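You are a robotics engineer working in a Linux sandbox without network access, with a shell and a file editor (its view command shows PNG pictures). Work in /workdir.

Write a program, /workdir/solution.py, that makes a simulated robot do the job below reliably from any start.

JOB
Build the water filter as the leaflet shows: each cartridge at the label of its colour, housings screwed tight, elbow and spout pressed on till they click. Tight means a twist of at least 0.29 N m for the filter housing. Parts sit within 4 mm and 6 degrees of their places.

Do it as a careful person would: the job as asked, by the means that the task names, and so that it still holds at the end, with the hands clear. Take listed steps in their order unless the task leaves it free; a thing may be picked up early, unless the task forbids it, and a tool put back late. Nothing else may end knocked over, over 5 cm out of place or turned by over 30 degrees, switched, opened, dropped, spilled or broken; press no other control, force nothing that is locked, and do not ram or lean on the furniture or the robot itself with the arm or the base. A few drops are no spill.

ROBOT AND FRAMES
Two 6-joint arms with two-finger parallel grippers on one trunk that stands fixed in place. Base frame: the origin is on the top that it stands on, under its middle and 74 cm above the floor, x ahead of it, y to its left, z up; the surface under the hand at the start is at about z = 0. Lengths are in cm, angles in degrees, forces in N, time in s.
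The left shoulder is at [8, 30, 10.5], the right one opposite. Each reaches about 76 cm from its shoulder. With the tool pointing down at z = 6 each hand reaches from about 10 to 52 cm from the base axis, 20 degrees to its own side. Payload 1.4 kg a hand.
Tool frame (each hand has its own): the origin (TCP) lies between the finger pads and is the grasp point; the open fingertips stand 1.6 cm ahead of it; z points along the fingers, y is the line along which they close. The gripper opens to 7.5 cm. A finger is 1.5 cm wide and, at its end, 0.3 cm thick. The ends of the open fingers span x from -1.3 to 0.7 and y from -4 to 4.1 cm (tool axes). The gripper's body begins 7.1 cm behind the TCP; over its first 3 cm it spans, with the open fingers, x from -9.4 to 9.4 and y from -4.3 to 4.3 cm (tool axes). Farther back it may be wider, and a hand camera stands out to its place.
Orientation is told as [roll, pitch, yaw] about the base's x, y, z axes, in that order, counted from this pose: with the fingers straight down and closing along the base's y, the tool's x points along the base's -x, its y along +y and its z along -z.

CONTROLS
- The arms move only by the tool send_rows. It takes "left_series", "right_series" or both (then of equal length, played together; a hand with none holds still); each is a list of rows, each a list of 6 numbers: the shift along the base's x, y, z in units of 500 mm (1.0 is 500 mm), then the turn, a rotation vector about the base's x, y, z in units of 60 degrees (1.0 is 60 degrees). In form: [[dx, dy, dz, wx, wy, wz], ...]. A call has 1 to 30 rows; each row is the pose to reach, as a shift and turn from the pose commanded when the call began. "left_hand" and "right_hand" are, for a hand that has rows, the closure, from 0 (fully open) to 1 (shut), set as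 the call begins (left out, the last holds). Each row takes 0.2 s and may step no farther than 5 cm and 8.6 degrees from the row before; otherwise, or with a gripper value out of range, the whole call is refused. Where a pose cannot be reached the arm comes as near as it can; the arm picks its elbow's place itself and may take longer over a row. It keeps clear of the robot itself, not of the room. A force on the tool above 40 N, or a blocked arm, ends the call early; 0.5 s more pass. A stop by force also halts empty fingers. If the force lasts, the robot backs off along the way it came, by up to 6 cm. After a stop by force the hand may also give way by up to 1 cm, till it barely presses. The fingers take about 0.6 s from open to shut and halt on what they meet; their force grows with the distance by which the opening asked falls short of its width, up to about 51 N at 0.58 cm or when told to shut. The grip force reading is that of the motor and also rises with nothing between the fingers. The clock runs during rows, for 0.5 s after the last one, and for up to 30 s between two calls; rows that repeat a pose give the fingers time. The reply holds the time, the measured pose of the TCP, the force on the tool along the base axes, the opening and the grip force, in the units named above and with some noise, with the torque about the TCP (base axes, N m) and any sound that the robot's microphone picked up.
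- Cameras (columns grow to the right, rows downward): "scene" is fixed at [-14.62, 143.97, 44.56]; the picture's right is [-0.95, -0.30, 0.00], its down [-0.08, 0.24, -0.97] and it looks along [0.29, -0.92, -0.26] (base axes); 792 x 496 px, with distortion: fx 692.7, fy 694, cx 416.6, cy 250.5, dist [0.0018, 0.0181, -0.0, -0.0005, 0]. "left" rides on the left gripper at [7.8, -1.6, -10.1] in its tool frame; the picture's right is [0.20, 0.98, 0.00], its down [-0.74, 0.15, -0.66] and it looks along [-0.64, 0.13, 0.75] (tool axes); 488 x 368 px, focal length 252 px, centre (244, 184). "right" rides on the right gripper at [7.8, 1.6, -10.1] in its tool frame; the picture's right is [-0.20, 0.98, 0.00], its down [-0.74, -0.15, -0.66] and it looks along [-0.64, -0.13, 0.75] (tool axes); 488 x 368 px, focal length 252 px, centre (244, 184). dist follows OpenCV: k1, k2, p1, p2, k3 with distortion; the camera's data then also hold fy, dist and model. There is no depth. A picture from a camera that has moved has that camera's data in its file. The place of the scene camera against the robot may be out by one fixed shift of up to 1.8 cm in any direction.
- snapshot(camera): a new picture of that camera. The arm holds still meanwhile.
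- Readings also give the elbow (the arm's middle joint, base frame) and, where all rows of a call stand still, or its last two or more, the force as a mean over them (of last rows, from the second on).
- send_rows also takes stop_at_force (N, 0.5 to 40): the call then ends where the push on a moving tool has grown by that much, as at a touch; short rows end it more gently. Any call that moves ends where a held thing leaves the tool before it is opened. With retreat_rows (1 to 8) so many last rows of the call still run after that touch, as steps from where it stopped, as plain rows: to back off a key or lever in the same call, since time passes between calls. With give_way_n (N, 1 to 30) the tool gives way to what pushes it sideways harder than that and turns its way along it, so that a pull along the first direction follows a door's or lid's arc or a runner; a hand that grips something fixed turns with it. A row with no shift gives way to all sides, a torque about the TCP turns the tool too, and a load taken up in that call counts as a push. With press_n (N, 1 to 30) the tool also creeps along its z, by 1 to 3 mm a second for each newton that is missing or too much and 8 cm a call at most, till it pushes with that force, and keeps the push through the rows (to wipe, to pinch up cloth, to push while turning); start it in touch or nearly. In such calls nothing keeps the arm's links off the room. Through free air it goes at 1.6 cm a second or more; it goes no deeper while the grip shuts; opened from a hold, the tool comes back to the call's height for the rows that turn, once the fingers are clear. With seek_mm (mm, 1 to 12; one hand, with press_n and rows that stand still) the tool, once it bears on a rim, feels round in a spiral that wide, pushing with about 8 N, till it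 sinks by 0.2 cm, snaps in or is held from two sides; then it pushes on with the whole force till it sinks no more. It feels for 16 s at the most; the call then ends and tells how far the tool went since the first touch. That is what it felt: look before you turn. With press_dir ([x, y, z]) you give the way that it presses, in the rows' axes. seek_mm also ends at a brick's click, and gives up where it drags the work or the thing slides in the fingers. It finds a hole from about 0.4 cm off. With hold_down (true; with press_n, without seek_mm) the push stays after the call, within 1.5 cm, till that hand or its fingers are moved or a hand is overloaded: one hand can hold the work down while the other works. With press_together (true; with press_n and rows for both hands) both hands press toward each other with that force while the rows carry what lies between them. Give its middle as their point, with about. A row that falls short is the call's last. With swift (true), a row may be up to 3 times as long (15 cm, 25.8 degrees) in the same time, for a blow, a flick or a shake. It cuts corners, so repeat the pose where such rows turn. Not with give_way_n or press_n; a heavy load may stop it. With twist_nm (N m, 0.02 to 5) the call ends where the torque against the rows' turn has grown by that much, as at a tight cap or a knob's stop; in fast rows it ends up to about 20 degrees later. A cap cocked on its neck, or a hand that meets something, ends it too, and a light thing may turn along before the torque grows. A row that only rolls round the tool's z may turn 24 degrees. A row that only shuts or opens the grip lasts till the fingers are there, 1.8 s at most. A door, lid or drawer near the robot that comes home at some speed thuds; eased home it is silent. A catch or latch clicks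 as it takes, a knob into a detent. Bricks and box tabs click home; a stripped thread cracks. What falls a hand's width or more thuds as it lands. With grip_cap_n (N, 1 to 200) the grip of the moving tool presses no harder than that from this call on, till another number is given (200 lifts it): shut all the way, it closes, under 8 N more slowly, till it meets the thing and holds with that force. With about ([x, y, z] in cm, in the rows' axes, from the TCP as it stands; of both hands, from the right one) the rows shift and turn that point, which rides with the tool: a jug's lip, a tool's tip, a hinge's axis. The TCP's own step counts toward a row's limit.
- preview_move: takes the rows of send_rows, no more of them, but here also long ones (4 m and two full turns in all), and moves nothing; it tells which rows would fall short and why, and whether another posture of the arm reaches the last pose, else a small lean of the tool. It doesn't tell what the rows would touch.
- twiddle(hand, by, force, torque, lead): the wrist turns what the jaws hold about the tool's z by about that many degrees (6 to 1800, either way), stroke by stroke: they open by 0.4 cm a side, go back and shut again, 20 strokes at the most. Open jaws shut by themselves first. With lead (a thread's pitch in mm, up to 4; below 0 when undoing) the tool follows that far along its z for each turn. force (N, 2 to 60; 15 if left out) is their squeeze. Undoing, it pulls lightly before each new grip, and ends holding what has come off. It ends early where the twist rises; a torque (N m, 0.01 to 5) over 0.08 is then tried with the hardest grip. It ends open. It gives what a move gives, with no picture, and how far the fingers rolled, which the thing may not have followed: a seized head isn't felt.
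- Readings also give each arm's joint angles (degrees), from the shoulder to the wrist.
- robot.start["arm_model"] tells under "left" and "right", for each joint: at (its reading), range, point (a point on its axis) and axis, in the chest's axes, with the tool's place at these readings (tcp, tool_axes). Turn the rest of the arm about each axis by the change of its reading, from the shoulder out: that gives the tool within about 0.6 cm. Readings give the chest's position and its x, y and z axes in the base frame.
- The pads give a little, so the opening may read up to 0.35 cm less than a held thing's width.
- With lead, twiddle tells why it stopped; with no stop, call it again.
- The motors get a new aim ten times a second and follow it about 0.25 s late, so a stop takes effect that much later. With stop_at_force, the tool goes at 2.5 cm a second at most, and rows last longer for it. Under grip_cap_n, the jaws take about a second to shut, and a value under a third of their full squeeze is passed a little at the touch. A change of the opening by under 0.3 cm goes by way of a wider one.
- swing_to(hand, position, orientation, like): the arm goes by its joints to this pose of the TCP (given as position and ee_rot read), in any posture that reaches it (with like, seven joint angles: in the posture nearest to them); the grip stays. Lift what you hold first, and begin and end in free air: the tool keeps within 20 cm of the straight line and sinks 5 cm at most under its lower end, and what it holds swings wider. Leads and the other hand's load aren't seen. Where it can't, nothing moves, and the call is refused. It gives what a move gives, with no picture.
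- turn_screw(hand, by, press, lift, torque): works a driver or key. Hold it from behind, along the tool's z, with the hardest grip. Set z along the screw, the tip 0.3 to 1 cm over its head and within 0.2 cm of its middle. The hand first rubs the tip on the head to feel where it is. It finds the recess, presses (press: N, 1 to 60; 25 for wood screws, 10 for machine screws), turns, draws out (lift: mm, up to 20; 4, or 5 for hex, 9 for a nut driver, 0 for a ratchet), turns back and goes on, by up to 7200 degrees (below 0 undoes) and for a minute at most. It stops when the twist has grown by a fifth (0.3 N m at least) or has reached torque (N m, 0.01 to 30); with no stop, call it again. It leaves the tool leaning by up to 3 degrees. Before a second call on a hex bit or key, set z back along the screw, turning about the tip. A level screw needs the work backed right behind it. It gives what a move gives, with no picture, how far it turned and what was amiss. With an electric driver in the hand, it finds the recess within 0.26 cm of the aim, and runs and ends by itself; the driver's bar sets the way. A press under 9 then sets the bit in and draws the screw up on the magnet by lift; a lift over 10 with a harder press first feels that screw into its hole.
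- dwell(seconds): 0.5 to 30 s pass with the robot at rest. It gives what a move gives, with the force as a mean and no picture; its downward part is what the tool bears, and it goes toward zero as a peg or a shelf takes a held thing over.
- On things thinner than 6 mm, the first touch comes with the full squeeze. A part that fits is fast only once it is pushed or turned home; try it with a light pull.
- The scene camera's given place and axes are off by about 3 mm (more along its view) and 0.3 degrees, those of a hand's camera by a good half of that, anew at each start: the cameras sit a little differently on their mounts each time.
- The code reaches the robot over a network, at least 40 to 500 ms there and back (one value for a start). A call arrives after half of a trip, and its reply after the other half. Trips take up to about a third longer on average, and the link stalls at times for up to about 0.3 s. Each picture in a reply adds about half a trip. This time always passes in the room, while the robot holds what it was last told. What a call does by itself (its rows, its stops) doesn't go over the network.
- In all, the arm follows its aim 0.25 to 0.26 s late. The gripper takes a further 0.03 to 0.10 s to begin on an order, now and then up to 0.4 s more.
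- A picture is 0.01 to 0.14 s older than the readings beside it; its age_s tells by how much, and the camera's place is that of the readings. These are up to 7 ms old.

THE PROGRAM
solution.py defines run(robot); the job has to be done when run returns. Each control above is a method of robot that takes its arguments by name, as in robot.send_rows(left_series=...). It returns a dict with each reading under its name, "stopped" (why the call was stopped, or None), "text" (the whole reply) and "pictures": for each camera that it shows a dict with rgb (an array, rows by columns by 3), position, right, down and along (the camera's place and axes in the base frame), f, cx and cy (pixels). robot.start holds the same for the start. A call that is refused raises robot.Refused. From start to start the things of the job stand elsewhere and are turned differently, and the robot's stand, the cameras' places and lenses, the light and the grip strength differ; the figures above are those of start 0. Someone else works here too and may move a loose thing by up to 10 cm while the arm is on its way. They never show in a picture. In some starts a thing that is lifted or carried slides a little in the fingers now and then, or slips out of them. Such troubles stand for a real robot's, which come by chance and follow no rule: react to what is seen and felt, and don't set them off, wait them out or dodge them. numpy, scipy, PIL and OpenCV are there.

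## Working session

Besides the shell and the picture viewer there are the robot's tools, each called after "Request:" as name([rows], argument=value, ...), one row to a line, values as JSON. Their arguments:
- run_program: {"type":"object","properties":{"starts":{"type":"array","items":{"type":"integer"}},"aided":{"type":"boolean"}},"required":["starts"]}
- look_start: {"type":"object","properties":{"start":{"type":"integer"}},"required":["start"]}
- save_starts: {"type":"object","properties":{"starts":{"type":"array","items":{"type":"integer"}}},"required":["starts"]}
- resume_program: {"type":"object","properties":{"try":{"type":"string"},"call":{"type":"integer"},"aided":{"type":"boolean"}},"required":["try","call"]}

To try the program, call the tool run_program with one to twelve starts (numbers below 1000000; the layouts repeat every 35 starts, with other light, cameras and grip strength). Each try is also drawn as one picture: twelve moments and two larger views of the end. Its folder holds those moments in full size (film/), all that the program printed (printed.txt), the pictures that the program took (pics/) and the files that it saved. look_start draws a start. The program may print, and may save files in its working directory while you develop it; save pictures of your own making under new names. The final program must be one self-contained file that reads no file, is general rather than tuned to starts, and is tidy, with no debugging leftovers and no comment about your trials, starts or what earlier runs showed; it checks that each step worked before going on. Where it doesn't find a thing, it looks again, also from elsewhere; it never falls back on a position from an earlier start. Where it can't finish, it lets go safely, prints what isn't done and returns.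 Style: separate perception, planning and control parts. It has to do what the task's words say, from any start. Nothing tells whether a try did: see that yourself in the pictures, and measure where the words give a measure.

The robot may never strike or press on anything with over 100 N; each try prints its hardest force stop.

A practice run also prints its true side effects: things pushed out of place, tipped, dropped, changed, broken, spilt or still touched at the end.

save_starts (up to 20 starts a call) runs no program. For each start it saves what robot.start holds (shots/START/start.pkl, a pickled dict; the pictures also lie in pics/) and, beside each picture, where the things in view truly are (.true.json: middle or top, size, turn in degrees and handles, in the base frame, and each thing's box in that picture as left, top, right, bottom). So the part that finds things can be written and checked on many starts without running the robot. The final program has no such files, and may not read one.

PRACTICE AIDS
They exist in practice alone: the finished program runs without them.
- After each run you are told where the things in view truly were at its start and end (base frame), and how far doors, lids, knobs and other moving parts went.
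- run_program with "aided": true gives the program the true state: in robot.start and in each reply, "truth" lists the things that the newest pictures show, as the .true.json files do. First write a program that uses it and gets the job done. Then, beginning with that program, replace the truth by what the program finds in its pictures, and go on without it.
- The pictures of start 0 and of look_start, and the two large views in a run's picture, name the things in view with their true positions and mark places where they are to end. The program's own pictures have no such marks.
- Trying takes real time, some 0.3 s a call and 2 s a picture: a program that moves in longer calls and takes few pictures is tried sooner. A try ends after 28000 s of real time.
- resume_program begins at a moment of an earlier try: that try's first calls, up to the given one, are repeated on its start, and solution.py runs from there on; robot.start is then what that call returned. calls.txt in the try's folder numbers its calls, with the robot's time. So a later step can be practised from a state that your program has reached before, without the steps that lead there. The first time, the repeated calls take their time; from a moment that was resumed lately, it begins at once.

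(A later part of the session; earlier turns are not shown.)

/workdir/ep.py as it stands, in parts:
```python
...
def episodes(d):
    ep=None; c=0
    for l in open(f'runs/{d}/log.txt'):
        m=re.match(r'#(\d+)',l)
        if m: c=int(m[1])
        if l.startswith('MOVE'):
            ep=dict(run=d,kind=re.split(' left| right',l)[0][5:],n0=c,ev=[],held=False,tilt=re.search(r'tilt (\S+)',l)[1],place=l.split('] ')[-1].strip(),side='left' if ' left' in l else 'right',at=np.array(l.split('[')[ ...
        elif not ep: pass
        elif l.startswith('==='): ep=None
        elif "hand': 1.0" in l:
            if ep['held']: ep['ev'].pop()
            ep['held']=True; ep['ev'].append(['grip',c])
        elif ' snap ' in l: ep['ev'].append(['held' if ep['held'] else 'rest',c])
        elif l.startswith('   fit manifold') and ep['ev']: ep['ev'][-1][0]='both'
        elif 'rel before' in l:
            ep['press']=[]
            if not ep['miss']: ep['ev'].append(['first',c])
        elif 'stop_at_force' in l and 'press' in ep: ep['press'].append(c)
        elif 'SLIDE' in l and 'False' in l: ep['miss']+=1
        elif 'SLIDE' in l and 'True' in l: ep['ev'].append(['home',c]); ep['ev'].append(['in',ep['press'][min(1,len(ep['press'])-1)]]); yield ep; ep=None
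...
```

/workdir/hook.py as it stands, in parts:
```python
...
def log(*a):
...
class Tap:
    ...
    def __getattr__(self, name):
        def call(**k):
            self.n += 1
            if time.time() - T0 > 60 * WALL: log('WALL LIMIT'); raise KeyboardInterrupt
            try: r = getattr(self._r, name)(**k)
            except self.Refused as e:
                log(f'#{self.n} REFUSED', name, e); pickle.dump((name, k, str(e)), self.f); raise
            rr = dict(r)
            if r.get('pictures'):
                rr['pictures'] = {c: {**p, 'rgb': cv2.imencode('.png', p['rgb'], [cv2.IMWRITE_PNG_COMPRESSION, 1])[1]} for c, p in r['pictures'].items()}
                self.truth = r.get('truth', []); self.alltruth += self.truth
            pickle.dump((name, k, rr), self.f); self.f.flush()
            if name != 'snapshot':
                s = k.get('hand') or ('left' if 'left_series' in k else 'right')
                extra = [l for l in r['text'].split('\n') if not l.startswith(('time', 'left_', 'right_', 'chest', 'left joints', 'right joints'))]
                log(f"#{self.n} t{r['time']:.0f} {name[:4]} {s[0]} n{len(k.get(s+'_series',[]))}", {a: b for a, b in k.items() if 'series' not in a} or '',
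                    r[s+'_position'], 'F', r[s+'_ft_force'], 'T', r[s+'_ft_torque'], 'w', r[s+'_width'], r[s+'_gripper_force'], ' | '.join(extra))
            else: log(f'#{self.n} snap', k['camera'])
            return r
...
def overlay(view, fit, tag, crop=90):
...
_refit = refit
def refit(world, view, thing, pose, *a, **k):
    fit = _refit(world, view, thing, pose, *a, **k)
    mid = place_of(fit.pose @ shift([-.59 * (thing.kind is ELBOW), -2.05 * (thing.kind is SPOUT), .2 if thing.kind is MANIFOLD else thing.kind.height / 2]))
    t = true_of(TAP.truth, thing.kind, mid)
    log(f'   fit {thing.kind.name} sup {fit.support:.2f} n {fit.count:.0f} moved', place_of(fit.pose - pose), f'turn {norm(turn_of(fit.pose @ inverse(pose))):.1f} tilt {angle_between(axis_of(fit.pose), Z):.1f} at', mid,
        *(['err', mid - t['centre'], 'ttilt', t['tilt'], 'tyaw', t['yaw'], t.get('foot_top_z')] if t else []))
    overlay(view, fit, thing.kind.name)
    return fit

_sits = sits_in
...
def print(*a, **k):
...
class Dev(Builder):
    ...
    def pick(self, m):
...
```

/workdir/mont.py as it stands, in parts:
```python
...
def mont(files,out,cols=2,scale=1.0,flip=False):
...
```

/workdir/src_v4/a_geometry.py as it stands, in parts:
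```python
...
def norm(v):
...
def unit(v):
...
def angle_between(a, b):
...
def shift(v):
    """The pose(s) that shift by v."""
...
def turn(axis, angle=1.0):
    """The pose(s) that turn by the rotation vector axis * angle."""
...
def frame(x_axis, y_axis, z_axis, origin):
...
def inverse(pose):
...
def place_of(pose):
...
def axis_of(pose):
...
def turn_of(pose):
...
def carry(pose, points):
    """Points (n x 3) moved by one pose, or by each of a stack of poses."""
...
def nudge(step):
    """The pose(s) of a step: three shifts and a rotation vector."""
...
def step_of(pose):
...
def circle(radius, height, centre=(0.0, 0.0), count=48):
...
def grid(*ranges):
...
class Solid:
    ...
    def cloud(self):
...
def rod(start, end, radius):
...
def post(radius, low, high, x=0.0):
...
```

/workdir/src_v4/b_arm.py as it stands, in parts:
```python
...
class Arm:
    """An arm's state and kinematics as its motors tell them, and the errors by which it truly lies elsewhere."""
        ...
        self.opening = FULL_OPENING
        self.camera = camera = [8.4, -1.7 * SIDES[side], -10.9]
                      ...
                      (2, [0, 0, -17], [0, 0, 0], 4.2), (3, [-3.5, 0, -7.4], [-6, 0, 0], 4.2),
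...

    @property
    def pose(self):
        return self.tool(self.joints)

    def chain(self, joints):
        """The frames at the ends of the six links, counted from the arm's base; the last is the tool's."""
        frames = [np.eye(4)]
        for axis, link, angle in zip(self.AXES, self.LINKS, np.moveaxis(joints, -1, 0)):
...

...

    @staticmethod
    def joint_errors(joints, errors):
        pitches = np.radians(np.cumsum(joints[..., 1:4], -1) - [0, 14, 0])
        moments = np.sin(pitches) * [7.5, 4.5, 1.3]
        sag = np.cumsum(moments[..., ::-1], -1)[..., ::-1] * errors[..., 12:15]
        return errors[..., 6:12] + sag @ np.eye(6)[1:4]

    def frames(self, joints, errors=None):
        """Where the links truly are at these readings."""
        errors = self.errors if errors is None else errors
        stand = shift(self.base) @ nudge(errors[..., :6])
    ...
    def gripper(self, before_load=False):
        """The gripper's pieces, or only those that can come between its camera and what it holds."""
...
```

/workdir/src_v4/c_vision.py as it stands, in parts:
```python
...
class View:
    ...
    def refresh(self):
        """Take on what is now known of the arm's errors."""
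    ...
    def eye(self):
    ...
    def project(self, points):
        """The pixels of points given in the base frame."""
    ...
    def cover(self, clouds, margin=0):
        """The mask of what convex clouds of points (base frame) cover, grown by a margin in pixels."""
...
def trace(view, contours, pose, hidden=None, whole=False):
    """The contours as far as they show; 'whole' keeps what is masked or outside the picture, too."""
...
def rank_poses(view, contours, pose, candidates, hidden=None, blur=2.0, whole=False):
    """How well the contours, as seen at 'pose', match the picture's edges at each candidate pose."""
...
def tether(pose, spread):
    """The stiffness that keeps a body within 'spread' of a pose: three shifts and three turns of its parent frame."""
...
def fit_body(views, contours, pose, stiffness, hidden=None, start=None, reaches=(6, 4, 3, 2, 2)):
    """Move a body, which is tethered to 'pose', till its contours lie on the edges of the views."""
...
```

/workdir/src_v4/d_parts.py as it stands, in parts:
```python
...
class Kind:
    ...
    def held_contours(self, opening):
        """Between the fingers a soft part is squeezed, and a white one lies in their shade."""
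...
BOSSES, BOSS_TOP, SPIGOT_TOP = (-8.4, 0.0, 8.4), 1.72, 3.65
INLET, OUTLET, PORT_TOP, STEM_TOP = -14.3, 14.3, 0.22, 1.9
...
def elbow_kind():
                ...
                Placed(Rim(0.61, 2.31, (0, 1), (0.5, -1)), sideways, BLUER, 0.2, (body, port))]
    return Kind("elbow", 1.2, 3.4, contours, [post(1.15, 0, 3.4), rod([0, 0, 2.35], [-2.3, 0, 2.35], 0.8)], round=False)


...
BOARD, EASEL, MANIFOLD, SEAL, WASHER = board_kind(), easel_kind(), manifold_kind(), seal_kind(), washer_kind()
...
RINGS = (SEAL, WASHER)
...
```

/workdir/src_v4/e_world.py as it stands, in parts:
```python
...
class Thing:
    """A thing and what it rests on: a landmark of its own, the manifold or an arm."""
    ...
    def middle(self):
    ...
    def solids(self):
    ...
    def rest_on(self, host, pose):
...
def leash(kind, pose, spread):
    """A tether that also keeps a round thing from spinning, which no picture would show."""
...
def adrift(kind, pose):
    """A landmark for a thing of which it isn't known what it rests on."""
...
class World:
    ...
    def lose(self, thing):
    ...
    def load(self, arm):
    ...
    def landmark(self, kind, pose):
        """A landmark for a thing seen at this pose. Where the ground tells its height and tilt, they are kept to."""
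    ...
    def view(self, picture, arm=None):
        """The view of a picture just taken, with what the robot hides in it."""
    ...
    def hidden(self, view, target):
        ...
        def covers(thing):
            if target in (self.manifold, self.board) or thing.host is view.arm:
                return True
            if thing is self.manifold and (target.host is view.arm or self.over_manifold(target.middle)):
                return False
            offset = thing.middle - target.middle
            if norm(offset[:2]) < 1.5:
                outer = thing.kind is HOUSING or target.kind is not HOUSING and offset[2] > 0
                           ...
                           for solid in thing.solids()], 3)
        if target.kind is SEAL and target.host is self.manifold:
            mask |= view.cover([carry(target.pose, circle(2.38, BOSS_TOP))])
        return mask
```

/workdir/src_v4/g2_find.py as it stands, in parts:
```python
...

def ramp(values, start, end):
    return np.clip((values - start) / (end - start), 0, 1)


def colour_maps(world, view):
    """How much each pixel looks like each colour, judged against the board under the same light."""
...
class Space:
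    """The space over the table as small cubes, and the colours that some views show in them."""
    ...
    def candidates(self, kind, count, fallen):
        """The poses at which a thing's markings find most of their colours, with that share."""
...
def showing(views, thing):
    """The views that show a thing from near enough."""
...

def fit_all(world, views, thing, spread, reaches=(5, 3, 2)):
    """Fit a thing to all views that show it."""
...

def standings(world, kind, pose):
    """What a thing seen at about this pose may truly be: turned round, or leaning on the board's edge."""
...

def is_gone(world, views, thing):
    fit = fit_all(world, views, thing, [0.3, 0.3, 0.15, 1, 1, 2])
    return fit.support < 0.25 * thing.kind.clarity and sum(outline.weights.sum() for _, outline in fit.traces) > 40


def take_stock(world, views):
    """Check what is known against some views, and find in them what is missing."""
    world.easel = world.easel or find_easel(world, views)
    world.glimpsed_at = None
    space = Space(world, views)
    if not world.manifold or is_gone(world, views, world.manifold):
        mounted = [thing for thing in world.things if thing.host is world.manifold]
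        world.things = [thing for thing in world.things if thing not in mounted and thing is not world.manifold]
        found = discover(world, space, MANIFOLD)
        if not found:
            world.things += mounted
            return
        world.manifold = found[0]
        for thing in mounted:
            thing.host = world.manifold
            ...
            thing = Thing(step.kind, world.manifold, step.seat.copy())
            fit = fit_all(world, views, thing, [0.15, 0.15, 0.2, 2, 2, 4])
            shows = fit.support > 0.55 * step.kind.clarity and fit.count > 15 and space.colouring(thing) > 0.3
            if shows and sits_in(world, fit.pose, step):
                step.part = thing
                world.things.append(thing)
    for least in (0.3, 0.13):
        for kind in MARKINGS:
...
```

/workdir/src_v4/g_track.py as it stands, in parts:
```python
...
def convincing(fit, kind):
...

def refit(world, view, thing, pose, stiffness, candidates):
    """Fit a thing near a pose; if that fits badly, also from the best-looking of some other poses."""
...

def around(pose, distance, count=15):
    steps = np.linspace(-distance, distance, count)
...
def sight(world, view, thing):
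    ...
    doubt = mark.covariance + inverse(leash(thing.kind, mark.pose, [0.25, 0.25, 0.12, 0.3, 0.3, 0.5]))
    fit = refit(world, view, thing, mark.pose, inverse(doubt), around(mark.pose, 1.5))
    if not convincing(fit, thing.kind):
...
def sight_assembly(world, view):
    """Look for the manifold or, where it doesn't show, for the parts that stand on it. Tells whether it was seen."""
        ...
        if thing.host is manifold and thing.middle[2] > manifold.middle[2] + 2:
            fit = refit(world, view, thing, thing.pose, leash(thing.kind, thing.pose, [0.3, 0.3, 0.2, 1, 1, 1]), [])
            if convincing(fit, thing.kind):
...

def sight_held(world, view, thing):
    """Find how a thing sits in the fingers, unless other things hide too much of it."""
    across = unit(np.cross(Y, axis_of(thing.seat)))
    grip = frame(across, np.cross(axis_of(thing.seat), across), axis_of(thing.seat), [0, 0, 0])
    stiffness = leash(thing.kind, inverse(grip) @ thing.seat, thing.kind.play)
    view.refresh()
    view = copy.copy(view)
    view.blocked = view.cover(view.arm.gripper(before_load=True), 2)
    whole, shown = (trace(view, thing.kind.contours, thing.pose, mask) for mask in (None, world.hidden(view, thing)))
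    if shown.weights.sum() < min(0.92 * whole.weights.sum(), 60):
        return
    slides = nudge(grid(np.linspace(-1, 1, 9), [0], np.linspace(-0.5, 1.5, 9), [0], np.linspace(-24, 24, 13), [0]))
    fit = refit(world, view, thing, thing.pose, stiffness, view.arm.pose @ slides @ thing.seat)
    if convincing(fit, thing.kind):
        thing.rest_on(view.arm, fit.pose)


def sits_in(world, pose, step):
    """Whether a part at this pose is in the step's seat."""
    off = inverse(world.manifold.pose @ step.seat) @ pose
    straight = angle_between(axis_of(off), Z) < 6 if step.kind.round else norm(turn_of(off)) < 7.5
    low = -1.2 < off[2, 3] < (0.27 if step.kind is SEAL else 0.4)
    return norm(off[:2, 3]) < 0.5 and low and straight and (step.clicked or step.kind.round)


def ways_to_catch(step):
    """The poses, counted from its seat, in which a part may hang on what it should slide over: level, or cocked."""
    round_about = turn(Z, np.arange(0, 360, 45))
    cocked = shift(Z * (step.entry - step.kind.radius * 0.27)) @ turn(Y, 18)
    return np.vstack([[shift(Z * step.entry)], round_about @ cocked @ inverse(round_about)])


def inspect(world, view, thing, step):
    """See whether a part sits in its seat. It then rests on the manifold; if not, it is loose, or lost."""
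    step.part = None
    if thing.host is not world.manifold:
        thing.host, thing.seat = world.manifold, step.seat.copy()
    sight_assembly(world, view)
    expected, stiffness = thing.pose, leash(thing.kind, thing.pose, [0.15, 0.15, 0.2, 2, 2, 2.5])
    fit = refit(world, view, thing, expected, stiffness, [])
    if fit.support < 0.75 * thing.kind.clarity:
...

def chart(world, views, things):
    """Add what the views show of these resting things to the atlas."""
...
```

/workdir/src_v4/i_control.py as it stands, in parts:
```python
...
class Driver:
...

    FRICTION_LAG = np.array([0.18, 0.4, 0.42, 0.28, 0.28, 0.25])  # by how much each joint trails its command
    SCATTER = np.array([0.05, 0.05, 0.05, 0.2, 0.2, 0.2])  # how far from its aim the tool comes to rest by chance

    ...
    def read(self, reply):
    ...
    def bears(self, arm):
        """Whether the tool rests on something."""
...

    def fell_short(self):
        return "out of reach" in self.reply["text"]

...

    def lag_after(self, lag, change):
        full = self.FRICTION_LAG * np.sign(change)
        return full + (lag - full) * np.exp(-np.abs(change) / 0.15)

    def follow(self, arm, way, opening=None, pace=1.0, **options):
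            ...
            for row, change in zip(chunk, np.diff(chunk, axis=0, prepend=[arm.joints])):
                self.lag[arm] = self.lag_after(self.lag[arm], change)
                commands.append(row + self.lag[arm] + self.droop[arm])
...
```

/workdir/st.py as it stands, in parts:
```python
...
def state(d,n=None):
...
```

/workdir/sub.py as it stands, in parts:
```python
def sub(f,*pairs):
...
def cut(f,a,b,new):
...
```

View /workdir/v/a.png

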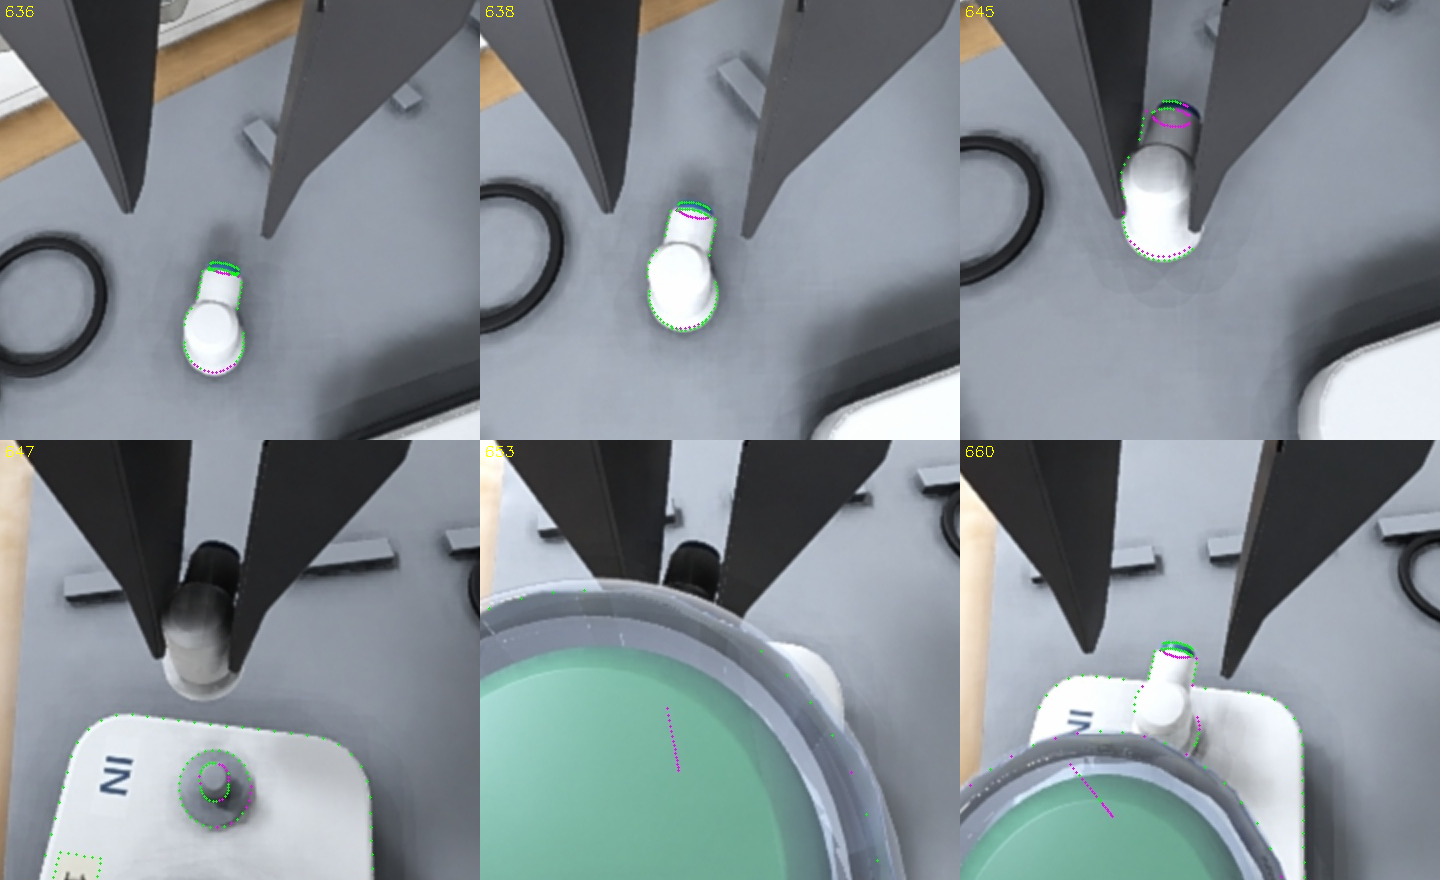

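```bash
cd /workdir && cat sub.py && cat > e1.py <<'E'
from sub import sub,cut
# arm
f='src/b_arm.py'
cut(f,'    @staticmethod\n    def joint_errors','    def frames(','''    @staticmethod
    def moments(joints):
        """The moments (N m) that the arm's weight puts on shoulder, elbow and wrist."""
        pitches = np.radians(np.cumsum(joints[..., 1:4], -1) - [0, 14, 0])
        return (np.sin(pitches) * [7.5, 4.5, 1.3]) @ np.tri(3)

    def joint_errors(self, joints, errors):
        return errors[..., 6:12] + (self.moments(joints) * errors[..., 12:15]) @ np.eye(6)[1:4]

''')
f='src/i_control.py'
sub(f,'''    FRICTION_LAG = np.array([0.18, 0.4, 0.42, 0.28, 0.28, 0.25])  # by how much each joint trails its command
''','','''    def lag_after(self, lag, change):
        full = self.FRICTION_LAG * np.sign(change)
''','''    @staticmethod
    def lag_after(lag, joints, change):
        """By how much friction makes each joint trail its command: the more, the more weight the joint bears."""
        shoulder, _, wrist = np.abs(Arm.moments(joints))
        full = np.sign(change) * [0.18, min(0.12 + 0.068 * shoulder, 0.68), 0.42, 0.25 + 0.12 * wrist, 0.28, 0.25]
''','self.lag_after(self.lag[arm], change)','self.lag_after(self.lag[arm], row, change)',
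'''    def fell_short(self):
''','''    def load_slipped(self):
        return "left the tool" in self.reply["text"]

    def fell_short(self):
''')
f='src/d_parts.py'
sub(f,'''    return Kind("elbow", 1.2, 3.4, contours, [post(1.15, 0, 3.4), rod([0, 0, 2.35], [-2.3, 0, 2.35], 0.8)], round=False)
''','''    solids = [post(1.15, 0, 3.4), rod([0, 0, 2.35], [-2.3, 0, 2.35], 0.8)]
    return Kind("elbow", 1.2, 3.4, contours, solids, round=False, play=(0.3, 0.25, 0.08, 1.0, 2.0, 0.2))
''')
f='src/e_world.py'
sub(f,'''        if target.kind is SEAL and target.host is self.manifold:
            mask |= view.cover([carry(target.pose, circle(2.38, BOSS_TOP))])
''','''        if target.kind is SEAL and target.middle[2] < self.manifold.pose[2, 3] + BOSS_TOP - 0.4:
            mask |= view.cover([carry(self.manifold.pose, circle(2.38, BOSS_TOP) + X * x) for x in BOSSES])
''')
f='src/c_vision.py'
sub(f,'''    @property
    def witnesses(self):''','''    @property
    def extent(self):
        """The number of contour points in view."""
        return sum(outline.weights.sum() for _, outline in self.traces)

    @property
    def witnesses(self):''')
E
python e1.py; grep -n "joint_errors" src/*.py *.py | grep -v "^solution"; grep -n "def circle" -A6 src/a_geometry.py; cat ep2.py; ls epi | head; cat q.py
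```

```text
def sub(f,*pairs):
    s=open(f).read()
    for a,b in zip(pairs[::2],pairs[1::2]):
        assert a in s,(f,a); s=s.replace(a,b)
    open(f,'w').write(s)
def cut(f,a,b,new):
    s=open(f).read(); i=s.index(a); j=s.index(b,i+1) if b else len(s)
    open(f,'w').write(s[:i]+new+s[j:])
src/b_arm.py:110:    def joint_errors(self, joints, errors):
src/b_arm.py:117:        frames = [stand @ link for link in self.chain(joints + self.joint_errors(joints, errors))]
src/b_arm.py:130:            joints = true - self.joint_errors(joints, self.errors)
e1.py:4:cut(f,'    @staticmethod\n    def joint_errors','    def frames(','''    @staticmethod
e1.py:10:    def joint_errors(self, joints, errors):
121:def circle(radius, height, centre=(0.0, 0.0), count=48):
122-    angles = np.arange(count) * 2 * np.pi / count
123-    return np.column_stack([centre[0] + radius * np.cos(angles), centre[1] + radius * np.sin(angles),
124-                            np.full(count, height)])
125-
126-
127-def lathe(profile, centre=(0.0, 0.0), count=48):
exec(open('ep.py').read().split("\nif __name__")[0])
L=[]
for f in sorted(glob.glob(f'epi/{sys.argv[1]}*')):
    e=pickle.load(open(f,'rb'))
    try: o,el=play(e)
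    except Exception as x: print(f,repr(x)); continue
    L.append(np.hstack([o['grip'],o['first'],o['last']]))
    if len(sys.argv)<3: print(e['run'].replace('start',''),e['side'][0],'tilt',e['tilt'],f"el {el:.0f} miss {e['miss']}",o['grip'],o['first'],o['last'])
print('mean',np.mean(L,0),'\nstd ',np.std(L,0))
cap_016_start10_310.pkl
cap_016_start10_332.pkl
cap_016_start10_354.pkl
cap_016_start11_294.pkl
cap_016_start11_321.pkl
cap_016_start11_343.pkl
cap_016_start13_262.pkl
cap_016_start13_285.pkl
cap_016_start13_308.pkl
cap_016_start15_274.pkl
from rep import *
np.set_printoptions(precision=2,suppress=True,linewidth=200)
D=pickle.load(open('lag.pkl','rb'))
rows=[r for v in D.values() for r in v if not r[2] and r[1]<12]
q=np.array([r[6] for r in rows]); dq=q-np.array([r[4] for r in rows]); lag=np.array([r[5] for r in rows])-q
p=np.radians(np.cumsum(q[:,1:4],1)-[0,14,0]); M=np.cumsum((np.sin(p)*[7.5,4.5,1.3])[:,::-1],1)[:,::-1]
for j in (1,2,3):
    m=M[:,j-1]; e=np.percentile(m,[0,15,35,55,75,90,100])
    for a,b in zip(e,e[1:]):
        k=(m>=a)&(m<=b); P,N=lag[k&(dq[:,j]>.8),j],lag[k&(dq[:,j]<-.8),j]
        print(j,f'{a:.1f}-{b:.1f}',len(P),len(N),f'fr {(np.median(P)-np.median(N))/2:.2f} mean {(np.median(P)+np.median(N))/2:.2f} sd {1.48*np.median(np.abs(P-np.median(P))):.2f}')
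# by elbow angle
for j in (1,2,3):
  for a,b in ((27,45),(45,60),(60,80),(80,110),(110,170)):
        k=(q[:,2]>=a)&(q[:,2]<=b); P,N=lag[k&(dq[:,j]>.8),j],lag[k&(dq[:,j]<-.8),j]
        if min(len(P),len(N))>3: print(j,'el',a,b,len(P),len(N),f'fr {(np.median(P)-np.median(N))/2:.2f} mean {(np.median(P)+np.median(N))/2:.2f} sd {1.48*np.median(np.abs(P-np.median(P))):.2f}')
```

```bash
cd /workdir && cat > e2.py <<'E'
from sub import sub,cut
f='src/e_world.py'
sub(f,'''        if target.kind is SEAL and target.middle[2] < self.manifold.pose[2, 3] + BOSS_TOP - 0.4:
            mask |= view.cover([carry(self.manifold.pose, circle(2.38, BOSS_TOP) + X * x) for x in BOSSES])
''','''        if target.kind is SEAL:
            tops = [carry(self.manifold.pose, circle(2.38, BOSS_TOP, (x, 0))) for x in BOSSES]
            pieces = [solid.cloud() for solid in target.solids()]
            above = [piece for piece in pieces if carry(inverse(self.manifold.pose), piece)[:, 2].max() > BOSS_TOP]
            if len(above) < len(pieces):
                mask |= view.cover(tops) > view.cover(above, 5)
''')
f='src/g_track.py'
cut(f,'def refit(','def around(','''def refit(world, views, thing, pose, stiffness, candidates=()):
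    """Fit a thing near a pose; if that fits badly, also from the best-looking of some other poses."""
    def better(new, old):
        return new if new.count > 1.1 * old.count and new.support > old.support + 0.06 else old

    kind, held = thing.kind, isinstance(thing.host, Arm)
    contours = kind.held_contours(thing.host.opening) if held else kind.contours
    masks = [world.hidden(view, thing) for view in views]
    fit = fit_body(views, contours, pose, stiffness, masks)
    fit = better(fit_body(views, contours, pose, stiffness, masks, reaches=(14, 10, 7, 4, 3, 2)), fit)
    if fit.traces and fit.support < 0.7 * kind.clarity and len(candidates):
        merit = sum(rank_poses(view, contours, pose, candidates, mask) for view, mask in zip(views, masks))
        for candidate in candidates[np.argsort(-merit)[:3]]:
            other = fit_body(views, contours, candidate, stiffness, masks)
            if other.support > max(fit.support + 0.12, 0.65 * kind.clarity * (held and not kind.round)):
                fit = better(other, fit)
    return fit


''')
sub(f,'refit(world, view, thing, mark.pose,','refit(world, [view], thing, mark.pose,',
'''        return True
    weight, pull''','''        return True
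    fit = fit_body([view], MANIFOLD.contours, manifold.pose, 10 * np.eye(6), [world.hidden(view, manifold)])
    if fit.extent > 30 and fit.support < 0.4:
        return False
    weight, pull''',
'refit(world, view, thing, thing.pose, leash(thing.kind, thing.pose, [0.3, 0.3, 0.2, 1, 1, 1]), [])',
'refit(world, [view], thing, thing.pose, leash(thing.kind, thing.pose, [0.3, 0.3, 0.2, 1, 1, 1]))')
cut(f,'def sight_held(','def chart(','''def sight_held(world, view, thing):
    """Find how a thing sits in the fingers. Tells whether it sits as is now known, as far as the view can tell."""
    ring, across = thing.kind in RINGS, unit(np.cross(Y, axis_of(thing.seat)))
    grip = frame(across, np.cross(axis_of(thing.seat), across), axis_of(thing.seat), [0, 0, 0])
    stiffness = leash(thing.kind, inverse(grip) @ thing.seat, thing.kind.play)
    view.refresh()
    view = copy.copy(view)
    view.blocked = view.cover(view.arm.gripper(before_load=True), 2)
    whole, shown = (trace(view, thing.kind.contours, thing.pose, mask) for mask in (None, world.hidden(view, thing)))
    if shown.weights.sum() < min(0.92 * whole.weights.sum(), 20 if ring else 60):
        return True
    leans = [(-15, 0, 15), range(-40, 41, 5)] if ring else [[0], range(-24, 25, 4)]
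    slides = nudge(grid(np.linspace(-1, 1, 9), [0], np.linspace(-0.5, 1.5, 9), *leans, [0]))
    fit = refit(world, [view], thing, thing.pose, stiffness, view.arm.pose @ slides @ thing.seat)
    if convincing(fit, thing.kind):
        thing.rest_on(view.arm, fit.pose)
    return convincing(fit, thing.kind)


def sits_in(world, pose, step):
    """Whether a part at this pose is in the step's seat."""
    off = inverse(world.manifold.pose @ step.seat) @ pose
    straight = angle_between(axis_of(off), Z) < 6 if step.kind.round else norm(turn_of(off)) < 7.5
    low = -1.2 < off[2, 3] < (0.27 if step.kind is SEAL else 0.4)
    return norm(off[:2, 3]) < 0.5 and low and straight and (step.clicked or step.kind.round)


def ways_to_catch(step):
    """The poses, counted from its seat, in which a part may hang on what it should slide over: level, or cocked."""
    round_about, poses = turn(Z, np.arange(0, 360, 45)), [[shift(Z * step.entry)]]
    for aside, below, tilt in [(0, 0.27, 18)] + [(0.25, 0.19, 26), (0.55, 0.04, 38)] * (step.kind is SEAL):
        cocked = shift(Z * step.entry + (X * aside - Z * below) * step.kind.radius) @ turn(Y, tilt)
        poses.append(round_about @ cocked @ inverse(round_about))
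    return np.vstack(poses)


def blackness(world, views, seal):
    """The share of a seal on the manifold that shows black against the white face."""
    marks = []
    for view in views:
        hidden = world.hidden(view, seal)
        ring = view.project(carry(seal.pose, circle(2.65, 0.25)))
        face = view.project(carry(world.manifold.pose, circle(3.3, 0, place_of(seal.seat))))
        ring, face = (pick(view.rgb, pixels[view.shows(pixels, hidden)]).mean(1) for pixels in (ring, face))
        marks += list(ring < 0.4 * np.percentile(face, 70)) if len(face) else []
    return sum(marks) / max(len(marks), 1)


def fit_at_seat(world, views, thing, step):
    """Fit a part to its place on the manifold and, if that fits badly, to the ways in which it may hang there."""
    def vetted(fit):
        """A bare boss has an outline like a seal's, but isn't black."""
        thing.rest_on(world.manifold, fit.pose)
        share = ramp(blackness(world, views, thing), 0.3, 0.65) if thing.kind is SEAL else 1
        return replace(fit, support=share * fit.support, count=share * fit.count)

    expected, stiffness = thing.seat, leash(thing.kind, thing.pose, [0.15, 0.15, 0.2, 2, 2, 2.5])
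    fits = [vetted(refit(world, views, thing, thing.pose, stiffness))]
    for thing.seat in expected @ ways_to_catch(step) if fits[0].support < 0.75 * thing.kind.clarity else []:
        masks = [world.hidden(view, thing) for view in views]
        fit = vetted(fit_body(views, thing.kind.contours, thing.pose, stiffness / 4, masks))
        if fit.support > max(fits[0].support + 0.1, 0.7 * thing.kind.clarity) and fit.count > fits[0].count:
            fits.append(fit)
    thing.seat = expected
    return max(fits, key=lambda fit: fit.support)


def enter(world, thing, step, pose):
    """Keep a part that is seen at its seat as the step's part or, if it hangs, as a loose one."""
    if sits_in(world, pose, step):
        step.part = thing
    else:
        thing.rest_on(adrift(thing.kind, pose), pose)


def inspect(world, view, thing, step):
    """See whether a part sits in its seat. It then rests on the manifold; if not, it is loose, or lost."""
    step.part = None
    if thing.host is not world.manifold:
        thing.host, thing.seat = world.manifold, step.seat.copy()
    sight_assembly(world, view)
    fit = fit_at_seat(world, [view], thing, step)
    if convincing(fit, thing.kind):
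        enter(world, thing, step, fit.pose)
    else:
        world.lose(thing)


''')
f='src/g2_find.py'
sub(f,'''def ramp(values, start, end):
    return np.clip((values - start) / (end - start), 0, 1)


''','','sum(outline.weights.sum() for _, outline in fit.traces) > 40','fit.extent > 40',
'''            fit = fit_all(world, views, thing, [0.15, 0.15, 0.2, 2, 2, 4])
            shows = fit.support > 0.55 * step.kind.clarity and fit.count > 15 and space.colouring(thing) > 0.3
            if shows and sits_in(world, fit.pose, step):
                step.part = thing
                world.things.append(thing)
''','''            fit = fit_at_seat(world, showing(views, thing), thing, step)
            colouring = space.colouring(Thing(step.kind, adrift(step.kind, fit.pose)))
            if fit.support > 0.55 * step.kind.clarity and fit.count > 15 and colouring > 0.3:
                enter(world, thing, step, fit.pose)
                world.things.append(thing)
''','''    space = Space(world, views)
    if not world.manifold or''','''    space = Space(world, views)
    if world.manifold:
        follow_manifold(world, views)
    if not world.manifold or''')
cut(f,'def fit_all(','def standings(','')
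cut(f,'def is_gone(','def take_stock(','''def is_gone(world, views, thing):
    views, stiffness = showing(views, thing), leash(thing.kind, thing.pose, [0.3, 0.3, 0.15, 1, 1, 2])
    masks = [world.hidden(view, thing) for view in views]
    fit = fit_body(views, thing.kind.contours, thing.pose, stiffness, masks, reaches=(5, 3, 2))
    return fit.support < 0.25 * thing.kind.clarity and fit.extent > 40


def follow_manifold(world, views):
    """Find the manifold again if it has been pushed or turned a little."""
    manifold = world.manifold
    trials = np.vstack([around(manifold.pose @ turn(Z, yaw), 3.5) for yaw in range(-20, 21, 2)])
    stiffness = tether(manifold.pose, [0.5, 0.5, 0.15, 1, 1, 2])
    fit = refit(world, showing(views, manifold), manifold, manifold.pose, stiffness, trials)
    ends = np.array([X * INLET, X * OUTLET])
    if convincing(fit, MANIFOLD) and norm(carry(fit.pose, ends) - carry(manifold.pose, ends)).max() > 0.5:
        manifold.rest_on(world.landmark(MANIFOLD, fit.pose), fit.pose)


''')
sub('src/a_geometry.py','def circle(','''def ramp(values, start, end):
    return np.clip((values - start) / (end - start), 0, 1)


def circle(''')
sub('hook.py','''def refit(world, view, thing, pose, *a, **k):
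    fit = _refit(world, view, thing, pose, *a, **k)
''','''def refit(world, views, thing, pose, *a, **k):
    fit = _refit(world, views, thing, pose, *a, **k)
    if TAP is None: return fit
''','    overlay(view, fit, thing.kind.name)\n','    if len(views) == 1: overlay(views[0], fit, thing.kind.name)\n')
E
python e2.py && python build.py truthlib.py hook.py && cat > ts.py <<'E'
from st import *
import re
from mont import mont
ims=[]
for d in sorted(glob.glob('runs/01[89]_start*')):
    L=open(d+'/log.txt').read().split('\n'); R=None; st=None; slid=False
    for l in L:
        if l.startswith('MOVE'): st=l if 'seal' in l and 'station' in l else None; slid=False; old='lost'
        if 'SLIDE seal True' in l: slid=True
        if 'SITS seal' in l: old=l.split()[2]
        m=re.match(r'=== ADVANCE .* call (\d+)',l)
        if m and st and slid:
            n=int(m[1]); R=R or load(d); B=state(d[5:],n); W=B.world; step=W.steps[int(st[-1])-1]; st=None
            if R[n][0]!='snapshot': continue
            side=R[n][1]['camera']; arm=next(a for a in W.arms if a.side==side); p=dict(R[n][2]['pictures'][side]); p['rgb']=cv2.imdecode(p['rgb'],1)
            v=W.view(p,arm); seat=place_of(W.manifold.pose@step.seat)
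            W.things=[t for t in W.things if not(t.kind is SEAL and norm(t.middle-seat)<4)]
            t=Thing(SEAL,W.manifold,step.seat.copy()); f=fit_at_seat(W,[v],t,step); new=str(_sits(W,f.pose,step)) if convincing(f,SEAL) else 'lost'
            if new!='True' or old!='True' or f.support<.75:
                print(d[5:],n,old,new,f'{f.support:.2f} {f.count:.0f}',step_of(inverse(W.manifold.pose@step.seat)@f.pose))
                im=cv2.resize(v.rgb.clip(0,255).astype(np.uint8),None,fx=2,fy=2)
                for u in v.project(carry(f.pose,circle(2.65,.25))): cv2.circle(im,tuple((u*2+.5).astype(int)),1,(0,255,0),-1)
                c=(v.project(seat)*2).astype(int); im=im[c[1]-120:c[1]+120,c[0]-120:c[0]+120][::-1,::-1].copy(); cv2.putText(im,f'{d[14:]}:{n} {new}',(4,16),0,.5,(255,0,0),1); ims.append(im)
mont(ims,'v/a.png',5)
E
python ts.py
```

```text
Traceback (most recent call last):
  File "/workdir/ts.py", line 18, in <module>
    t=Thing(SEAL,W.manifold,step.seat.copy()); f=fit_at_seat(W,[v],t,step); new=str(_sits(W,f.pose,step)) if convincing(f,SEAL) else 'lost'
                                                                                    ^^^^^
NameError: name '_sits' is not defined
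```

View /workdir/v/a.png

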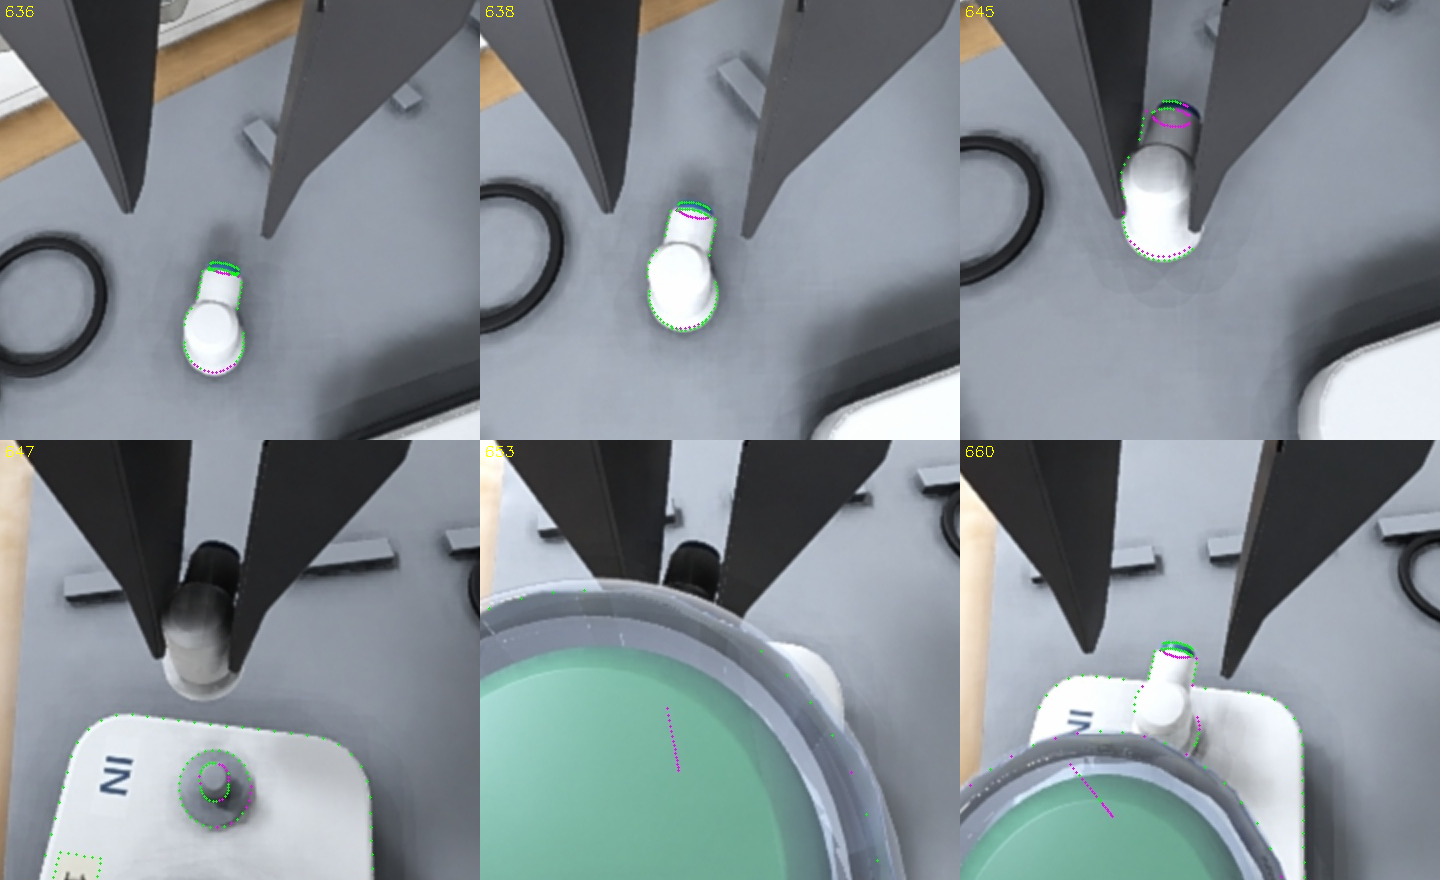

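```bash
cd /workdir && sed -i 's/_sits(/sits_in(/' ts.py && python ts.py
```

```text
018_start17 118 True False 0.78 45 [ -0.01   0.13   1.05 -21.6   -3.04   0.48]
018_start25 128 False False 0.86 55 [  0.01  -0.01   0.97 -14.79  -2.33   0.37]
019_start11 188 False lost 0.00 0 [0.08 0.05 0.29 0.75 0.23 0.  ]
019_start11 237 lost False 0.88 55 [ -0.01  -0.04   1.05 -12.55  11.54   0.11]
019_start16 136 True False 0.87 54 [ 0.01 -0.01  1.06 11.78 16.19  0.49]
019_start2 133 True lost 0.00 0 [-0.06 -0.09  0.21  0.01 -0.    0.  ]
019_start20 129 True lost 0.00 0 [ 0.01 -0.13  0.23 -0.56 -2.32  0.  ]
019_start7 121 False False 0.86 55 [-0.04 -0.06  0.95 -7.85  9.55 -0.19]
```

View /workdir/v/a.png

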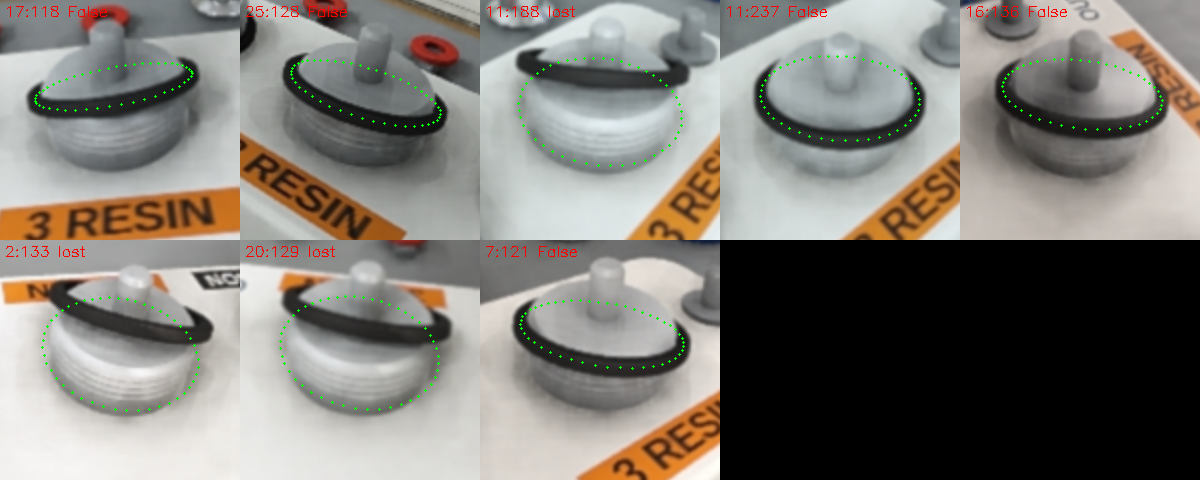

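```bash
cd /workdir && cat > q.py <<'E'
from st import *
import re
for d in sorted(glob.glob('runs/01[89]_start*')):
    L=open(d+'/log.txt').read().split('\n'); cur=None; o=[]
    for l in L:
        if l.startswith('MOVE'):
            cur=[int(l.split()[4]),l.split()[-1],0,''] if 'seal' in l and 'station' in l else None
            if cur: o.append(cur)
        if cur and 'SLIDE seal False' in l: cur[2]+=1
        if cur and 'rel before' in l and cur[2]: cur[3]=l.split('] ')[-1]
    print(d[5:],' | '.join(f't{a} s{b} m{c} {e}' for a,b,c,e in o))
E
python q.py; cat ep.py
```

```text
018_start0 t0 s1 m0  | t0 s2 m0  | t0 s3 m0 
018_start13 t0 s1 m0  | t0 s2 m0  | t20 s3 m0 
018_start14 t0 s1 m0  | t0 s2 m0  | t0 s3 m0 
018_start16 t0 s1 m0  | t20 s2 m0  | t0 s3 m0 
018_start17 t0 s1 m0  | t0 s2 m0  | t30 s3 m0 
018_start2 t0 s1 m0  | t0 s2 m0  | t0 s3 m0 
018_start22 t0 s1 m0  | t0 s2 m1 [-0.04 -0.15] | t0 s3 m2 [0.01 0.16]
018_start25 t0 s1 m0  | t0 s2 m0  | t0 s3 m2 [ 0.08 -0.14] | t0 s3 m0 
018_start30 t0 s1 m0  | t0 s2 m0  | t0 s3 m0 
018_start4 t0 s1 m0  | t0 s2 m0  | t0 s3 m0 
018_start5 t0 s1 m0  | t0 s2 m2 [0.09 0.13] | t0 s3 m2 [-0.03  0.16]
018_start8 t0 s1 m0  | t0 s2 m0  | t10 s3 m0 
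019_start1 t0 s1 m0  | t0 s2 m0  | t0 s3 m0 
019_start10 t0 s1 m0  | t0 s2 m0  | t0 s3 m0 
019_start11 t0 s1 m0  | t10 s2 m0  | t20 s3 m9 [0.7  0.55] | t0 s3 m0  | t20 s3 m0  | t20 s3 m0  | t40 s3 m8 [0.18 0.19] | t20 s3 m0 
019_start13 t0 s1 m0  | t0 s2 m0  | t20 s3 m0 
019_start15 t0 s1 m0  | t0 s2 m0  | t0 s3 m0 
019_start16 t0 s1 m0  | t0 s2 m0  | t40 s2 m0  | t20 s3 m0 
019_start2 t0 s1 m0  | t0 s2 m0  | t0 s3 m3 [-0.12 -0.54]
019_start20 t0 s1 m0  | t0 s2 m0  | t0 s3 m2 [ 0.07 -0.32]
019_start21 t0 s1 m0  | t0 s2 m0  | t0 s3 m0 
019_start24 t0 s1 m0  | t0 s2 m0  | t0 s3 m0 
019_start5 t0 s1 m0  | t0 s2 m0  | t0 s3 m0 
019_start7 t0 s1 m0  | t10 s2 m0  | t30 s3 m0  | t10 s3 m0 
"""replay mount episodes offline: ep.py part -> epi/*.pkl (compact), then evaluate"""
exec(open('st.py').read().split("if __name__")[0])
import re,copy
from dev import setread
refit=_refit
def pic(r):
    p=dict(list(r['pictures'].values())[0]); p['rgb']=cv2.imdecode(p['rgb'],1); return p
def reading(R,c): return next(R[i][2] for i in range(c,-1,-1) if 'left_position' in R[i][2])
def episodes(d):
    ep=None; c=0
    for l in open(f'runs/{d}/log.txt'):
        m=re.match(r'#(\d+)',l)
        if m: c=int(m[1])
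        if l.startswith('MOVE'):
            ep=dict(run=d,kind=re.split(' left| right',l)[0][5:],n0=c,ev=[],held=False,tilt=re.search(r'tilt (\S+)',l)[1],place=l.split('] ')[-1].strip(),side='left' if ' left' in l else 'right',at=np.array(l.split('[')[1].split(']')[0].split(),float),miss=0)
        elif not ep: pass
        elif l.startswith('==='): ep=None
        elif "hand': 1.0" in l:
            if ep['held']: ep['ev'].pop()
            ep['held']=True; ep['ev'].append(['grip',c])
        elif ' snap ' in l: ep['ev'].append(['held' if ep['held'] else 'rest',c])
        elif l.startswith('   fit manifold') and ep['ev']: ep['ev'][-1][0]='both'
        elif 'rel before' in l:
            ep['press']=[]
            if not ep['miss']: ep['ev'].append(['first',c])
        elif 'stop_at_force' in l and 'press' in ep: ep['press'].append(c)
        elif 'SLIDE' in l and 'False' in l: ep['miss']+=1
        elif 'SLIDE' in l and 'True' in l: ep['ev'].append(['home',c]); ep['ev'].append(['in',ep['press'][min(1,len(ep['press'])-1)]]); yield ep; ep=None
def play(ep,held=None,upto=None):
    B=state(ep['run'],ep['n0']); W=B.world; k=next(k for k in KIND_LIST if k.name==ep['kind']); a=next(a for a in W.arms if a.side==ep['side'])
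    step=next(s for s in W.steps if s.kind is k and s.place==ep['place']); th=min((t for t in W.things if t.kind is k),key=lambda t:norm(t.middle-ep['at']))
    out={}
    for tag,c,rd,r in ep['ev']:
        setread(W.arms,rd)
        if tag=='rest': sight(W,W.view(pic(r),a),th)
        elif tag=='grip':
            seat=inverse(a.pose)@th.pose; off=place_of(seat)+axis_of(seat)*(-place_of(seat)@axis_of(seat))
            th.host,th.seat=a,shift(-Y*off)@seat; th.gripped=th.seat.copy(); out['grip']=th.seat.copy()
        elif tag in('held','both'):
            if tag=='held' and 'first' in out and c<ep['ev'][-1][1]-25: continue
            v=W.view(pic(r),a); (held or sight_held)(W,v,th)
            if upto==c: return W,v,th
            if tag=='both': sight_assembly(W,v)
        elif tag=='first': out['first']=th.seat.copy()
        elif tag=='home': zh=a.pose[2,3]
    out['last']=th.seat
    S=W.manifold.pose@step.seat; line=place_of(S)-place_of(a.pose@a.mount); Rz=turn(Z,-heading(line))[:3,:3]
    return {n:np.append(Rz@place_of(a.pose@s-S)+Z*(zh-a.pose[2,3]),heading((inverse(S)@a.pose@s)[:,0]) if not k.round else 0) for n,s in out.items()},np.degrees(np.arctan2(-line[2],norm(line[:2])))
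if __name__=='__main__':
    os.makedirs('epi',exist_ok=True)
    for d in sorted(os.path.basename(x) for r in sys.argv[2:] for x in glob.glob(f'runs/{r}_*'))[int(sys.argv[1])::2]:
        E=[e for e in episodes(d) if e['kind'] in('elbow','spout','cap')]
        if not E: continue
        R=load('runs/'+d)
        for e in E:
            e['ev']=[(t,c,reading(R,c),R[c][2]) for t,c in e['ev']]
            pickle.dump(e,open(f"epi/{e['kind']}_{d}_{e['n0']}.pkl",'wb'))
```

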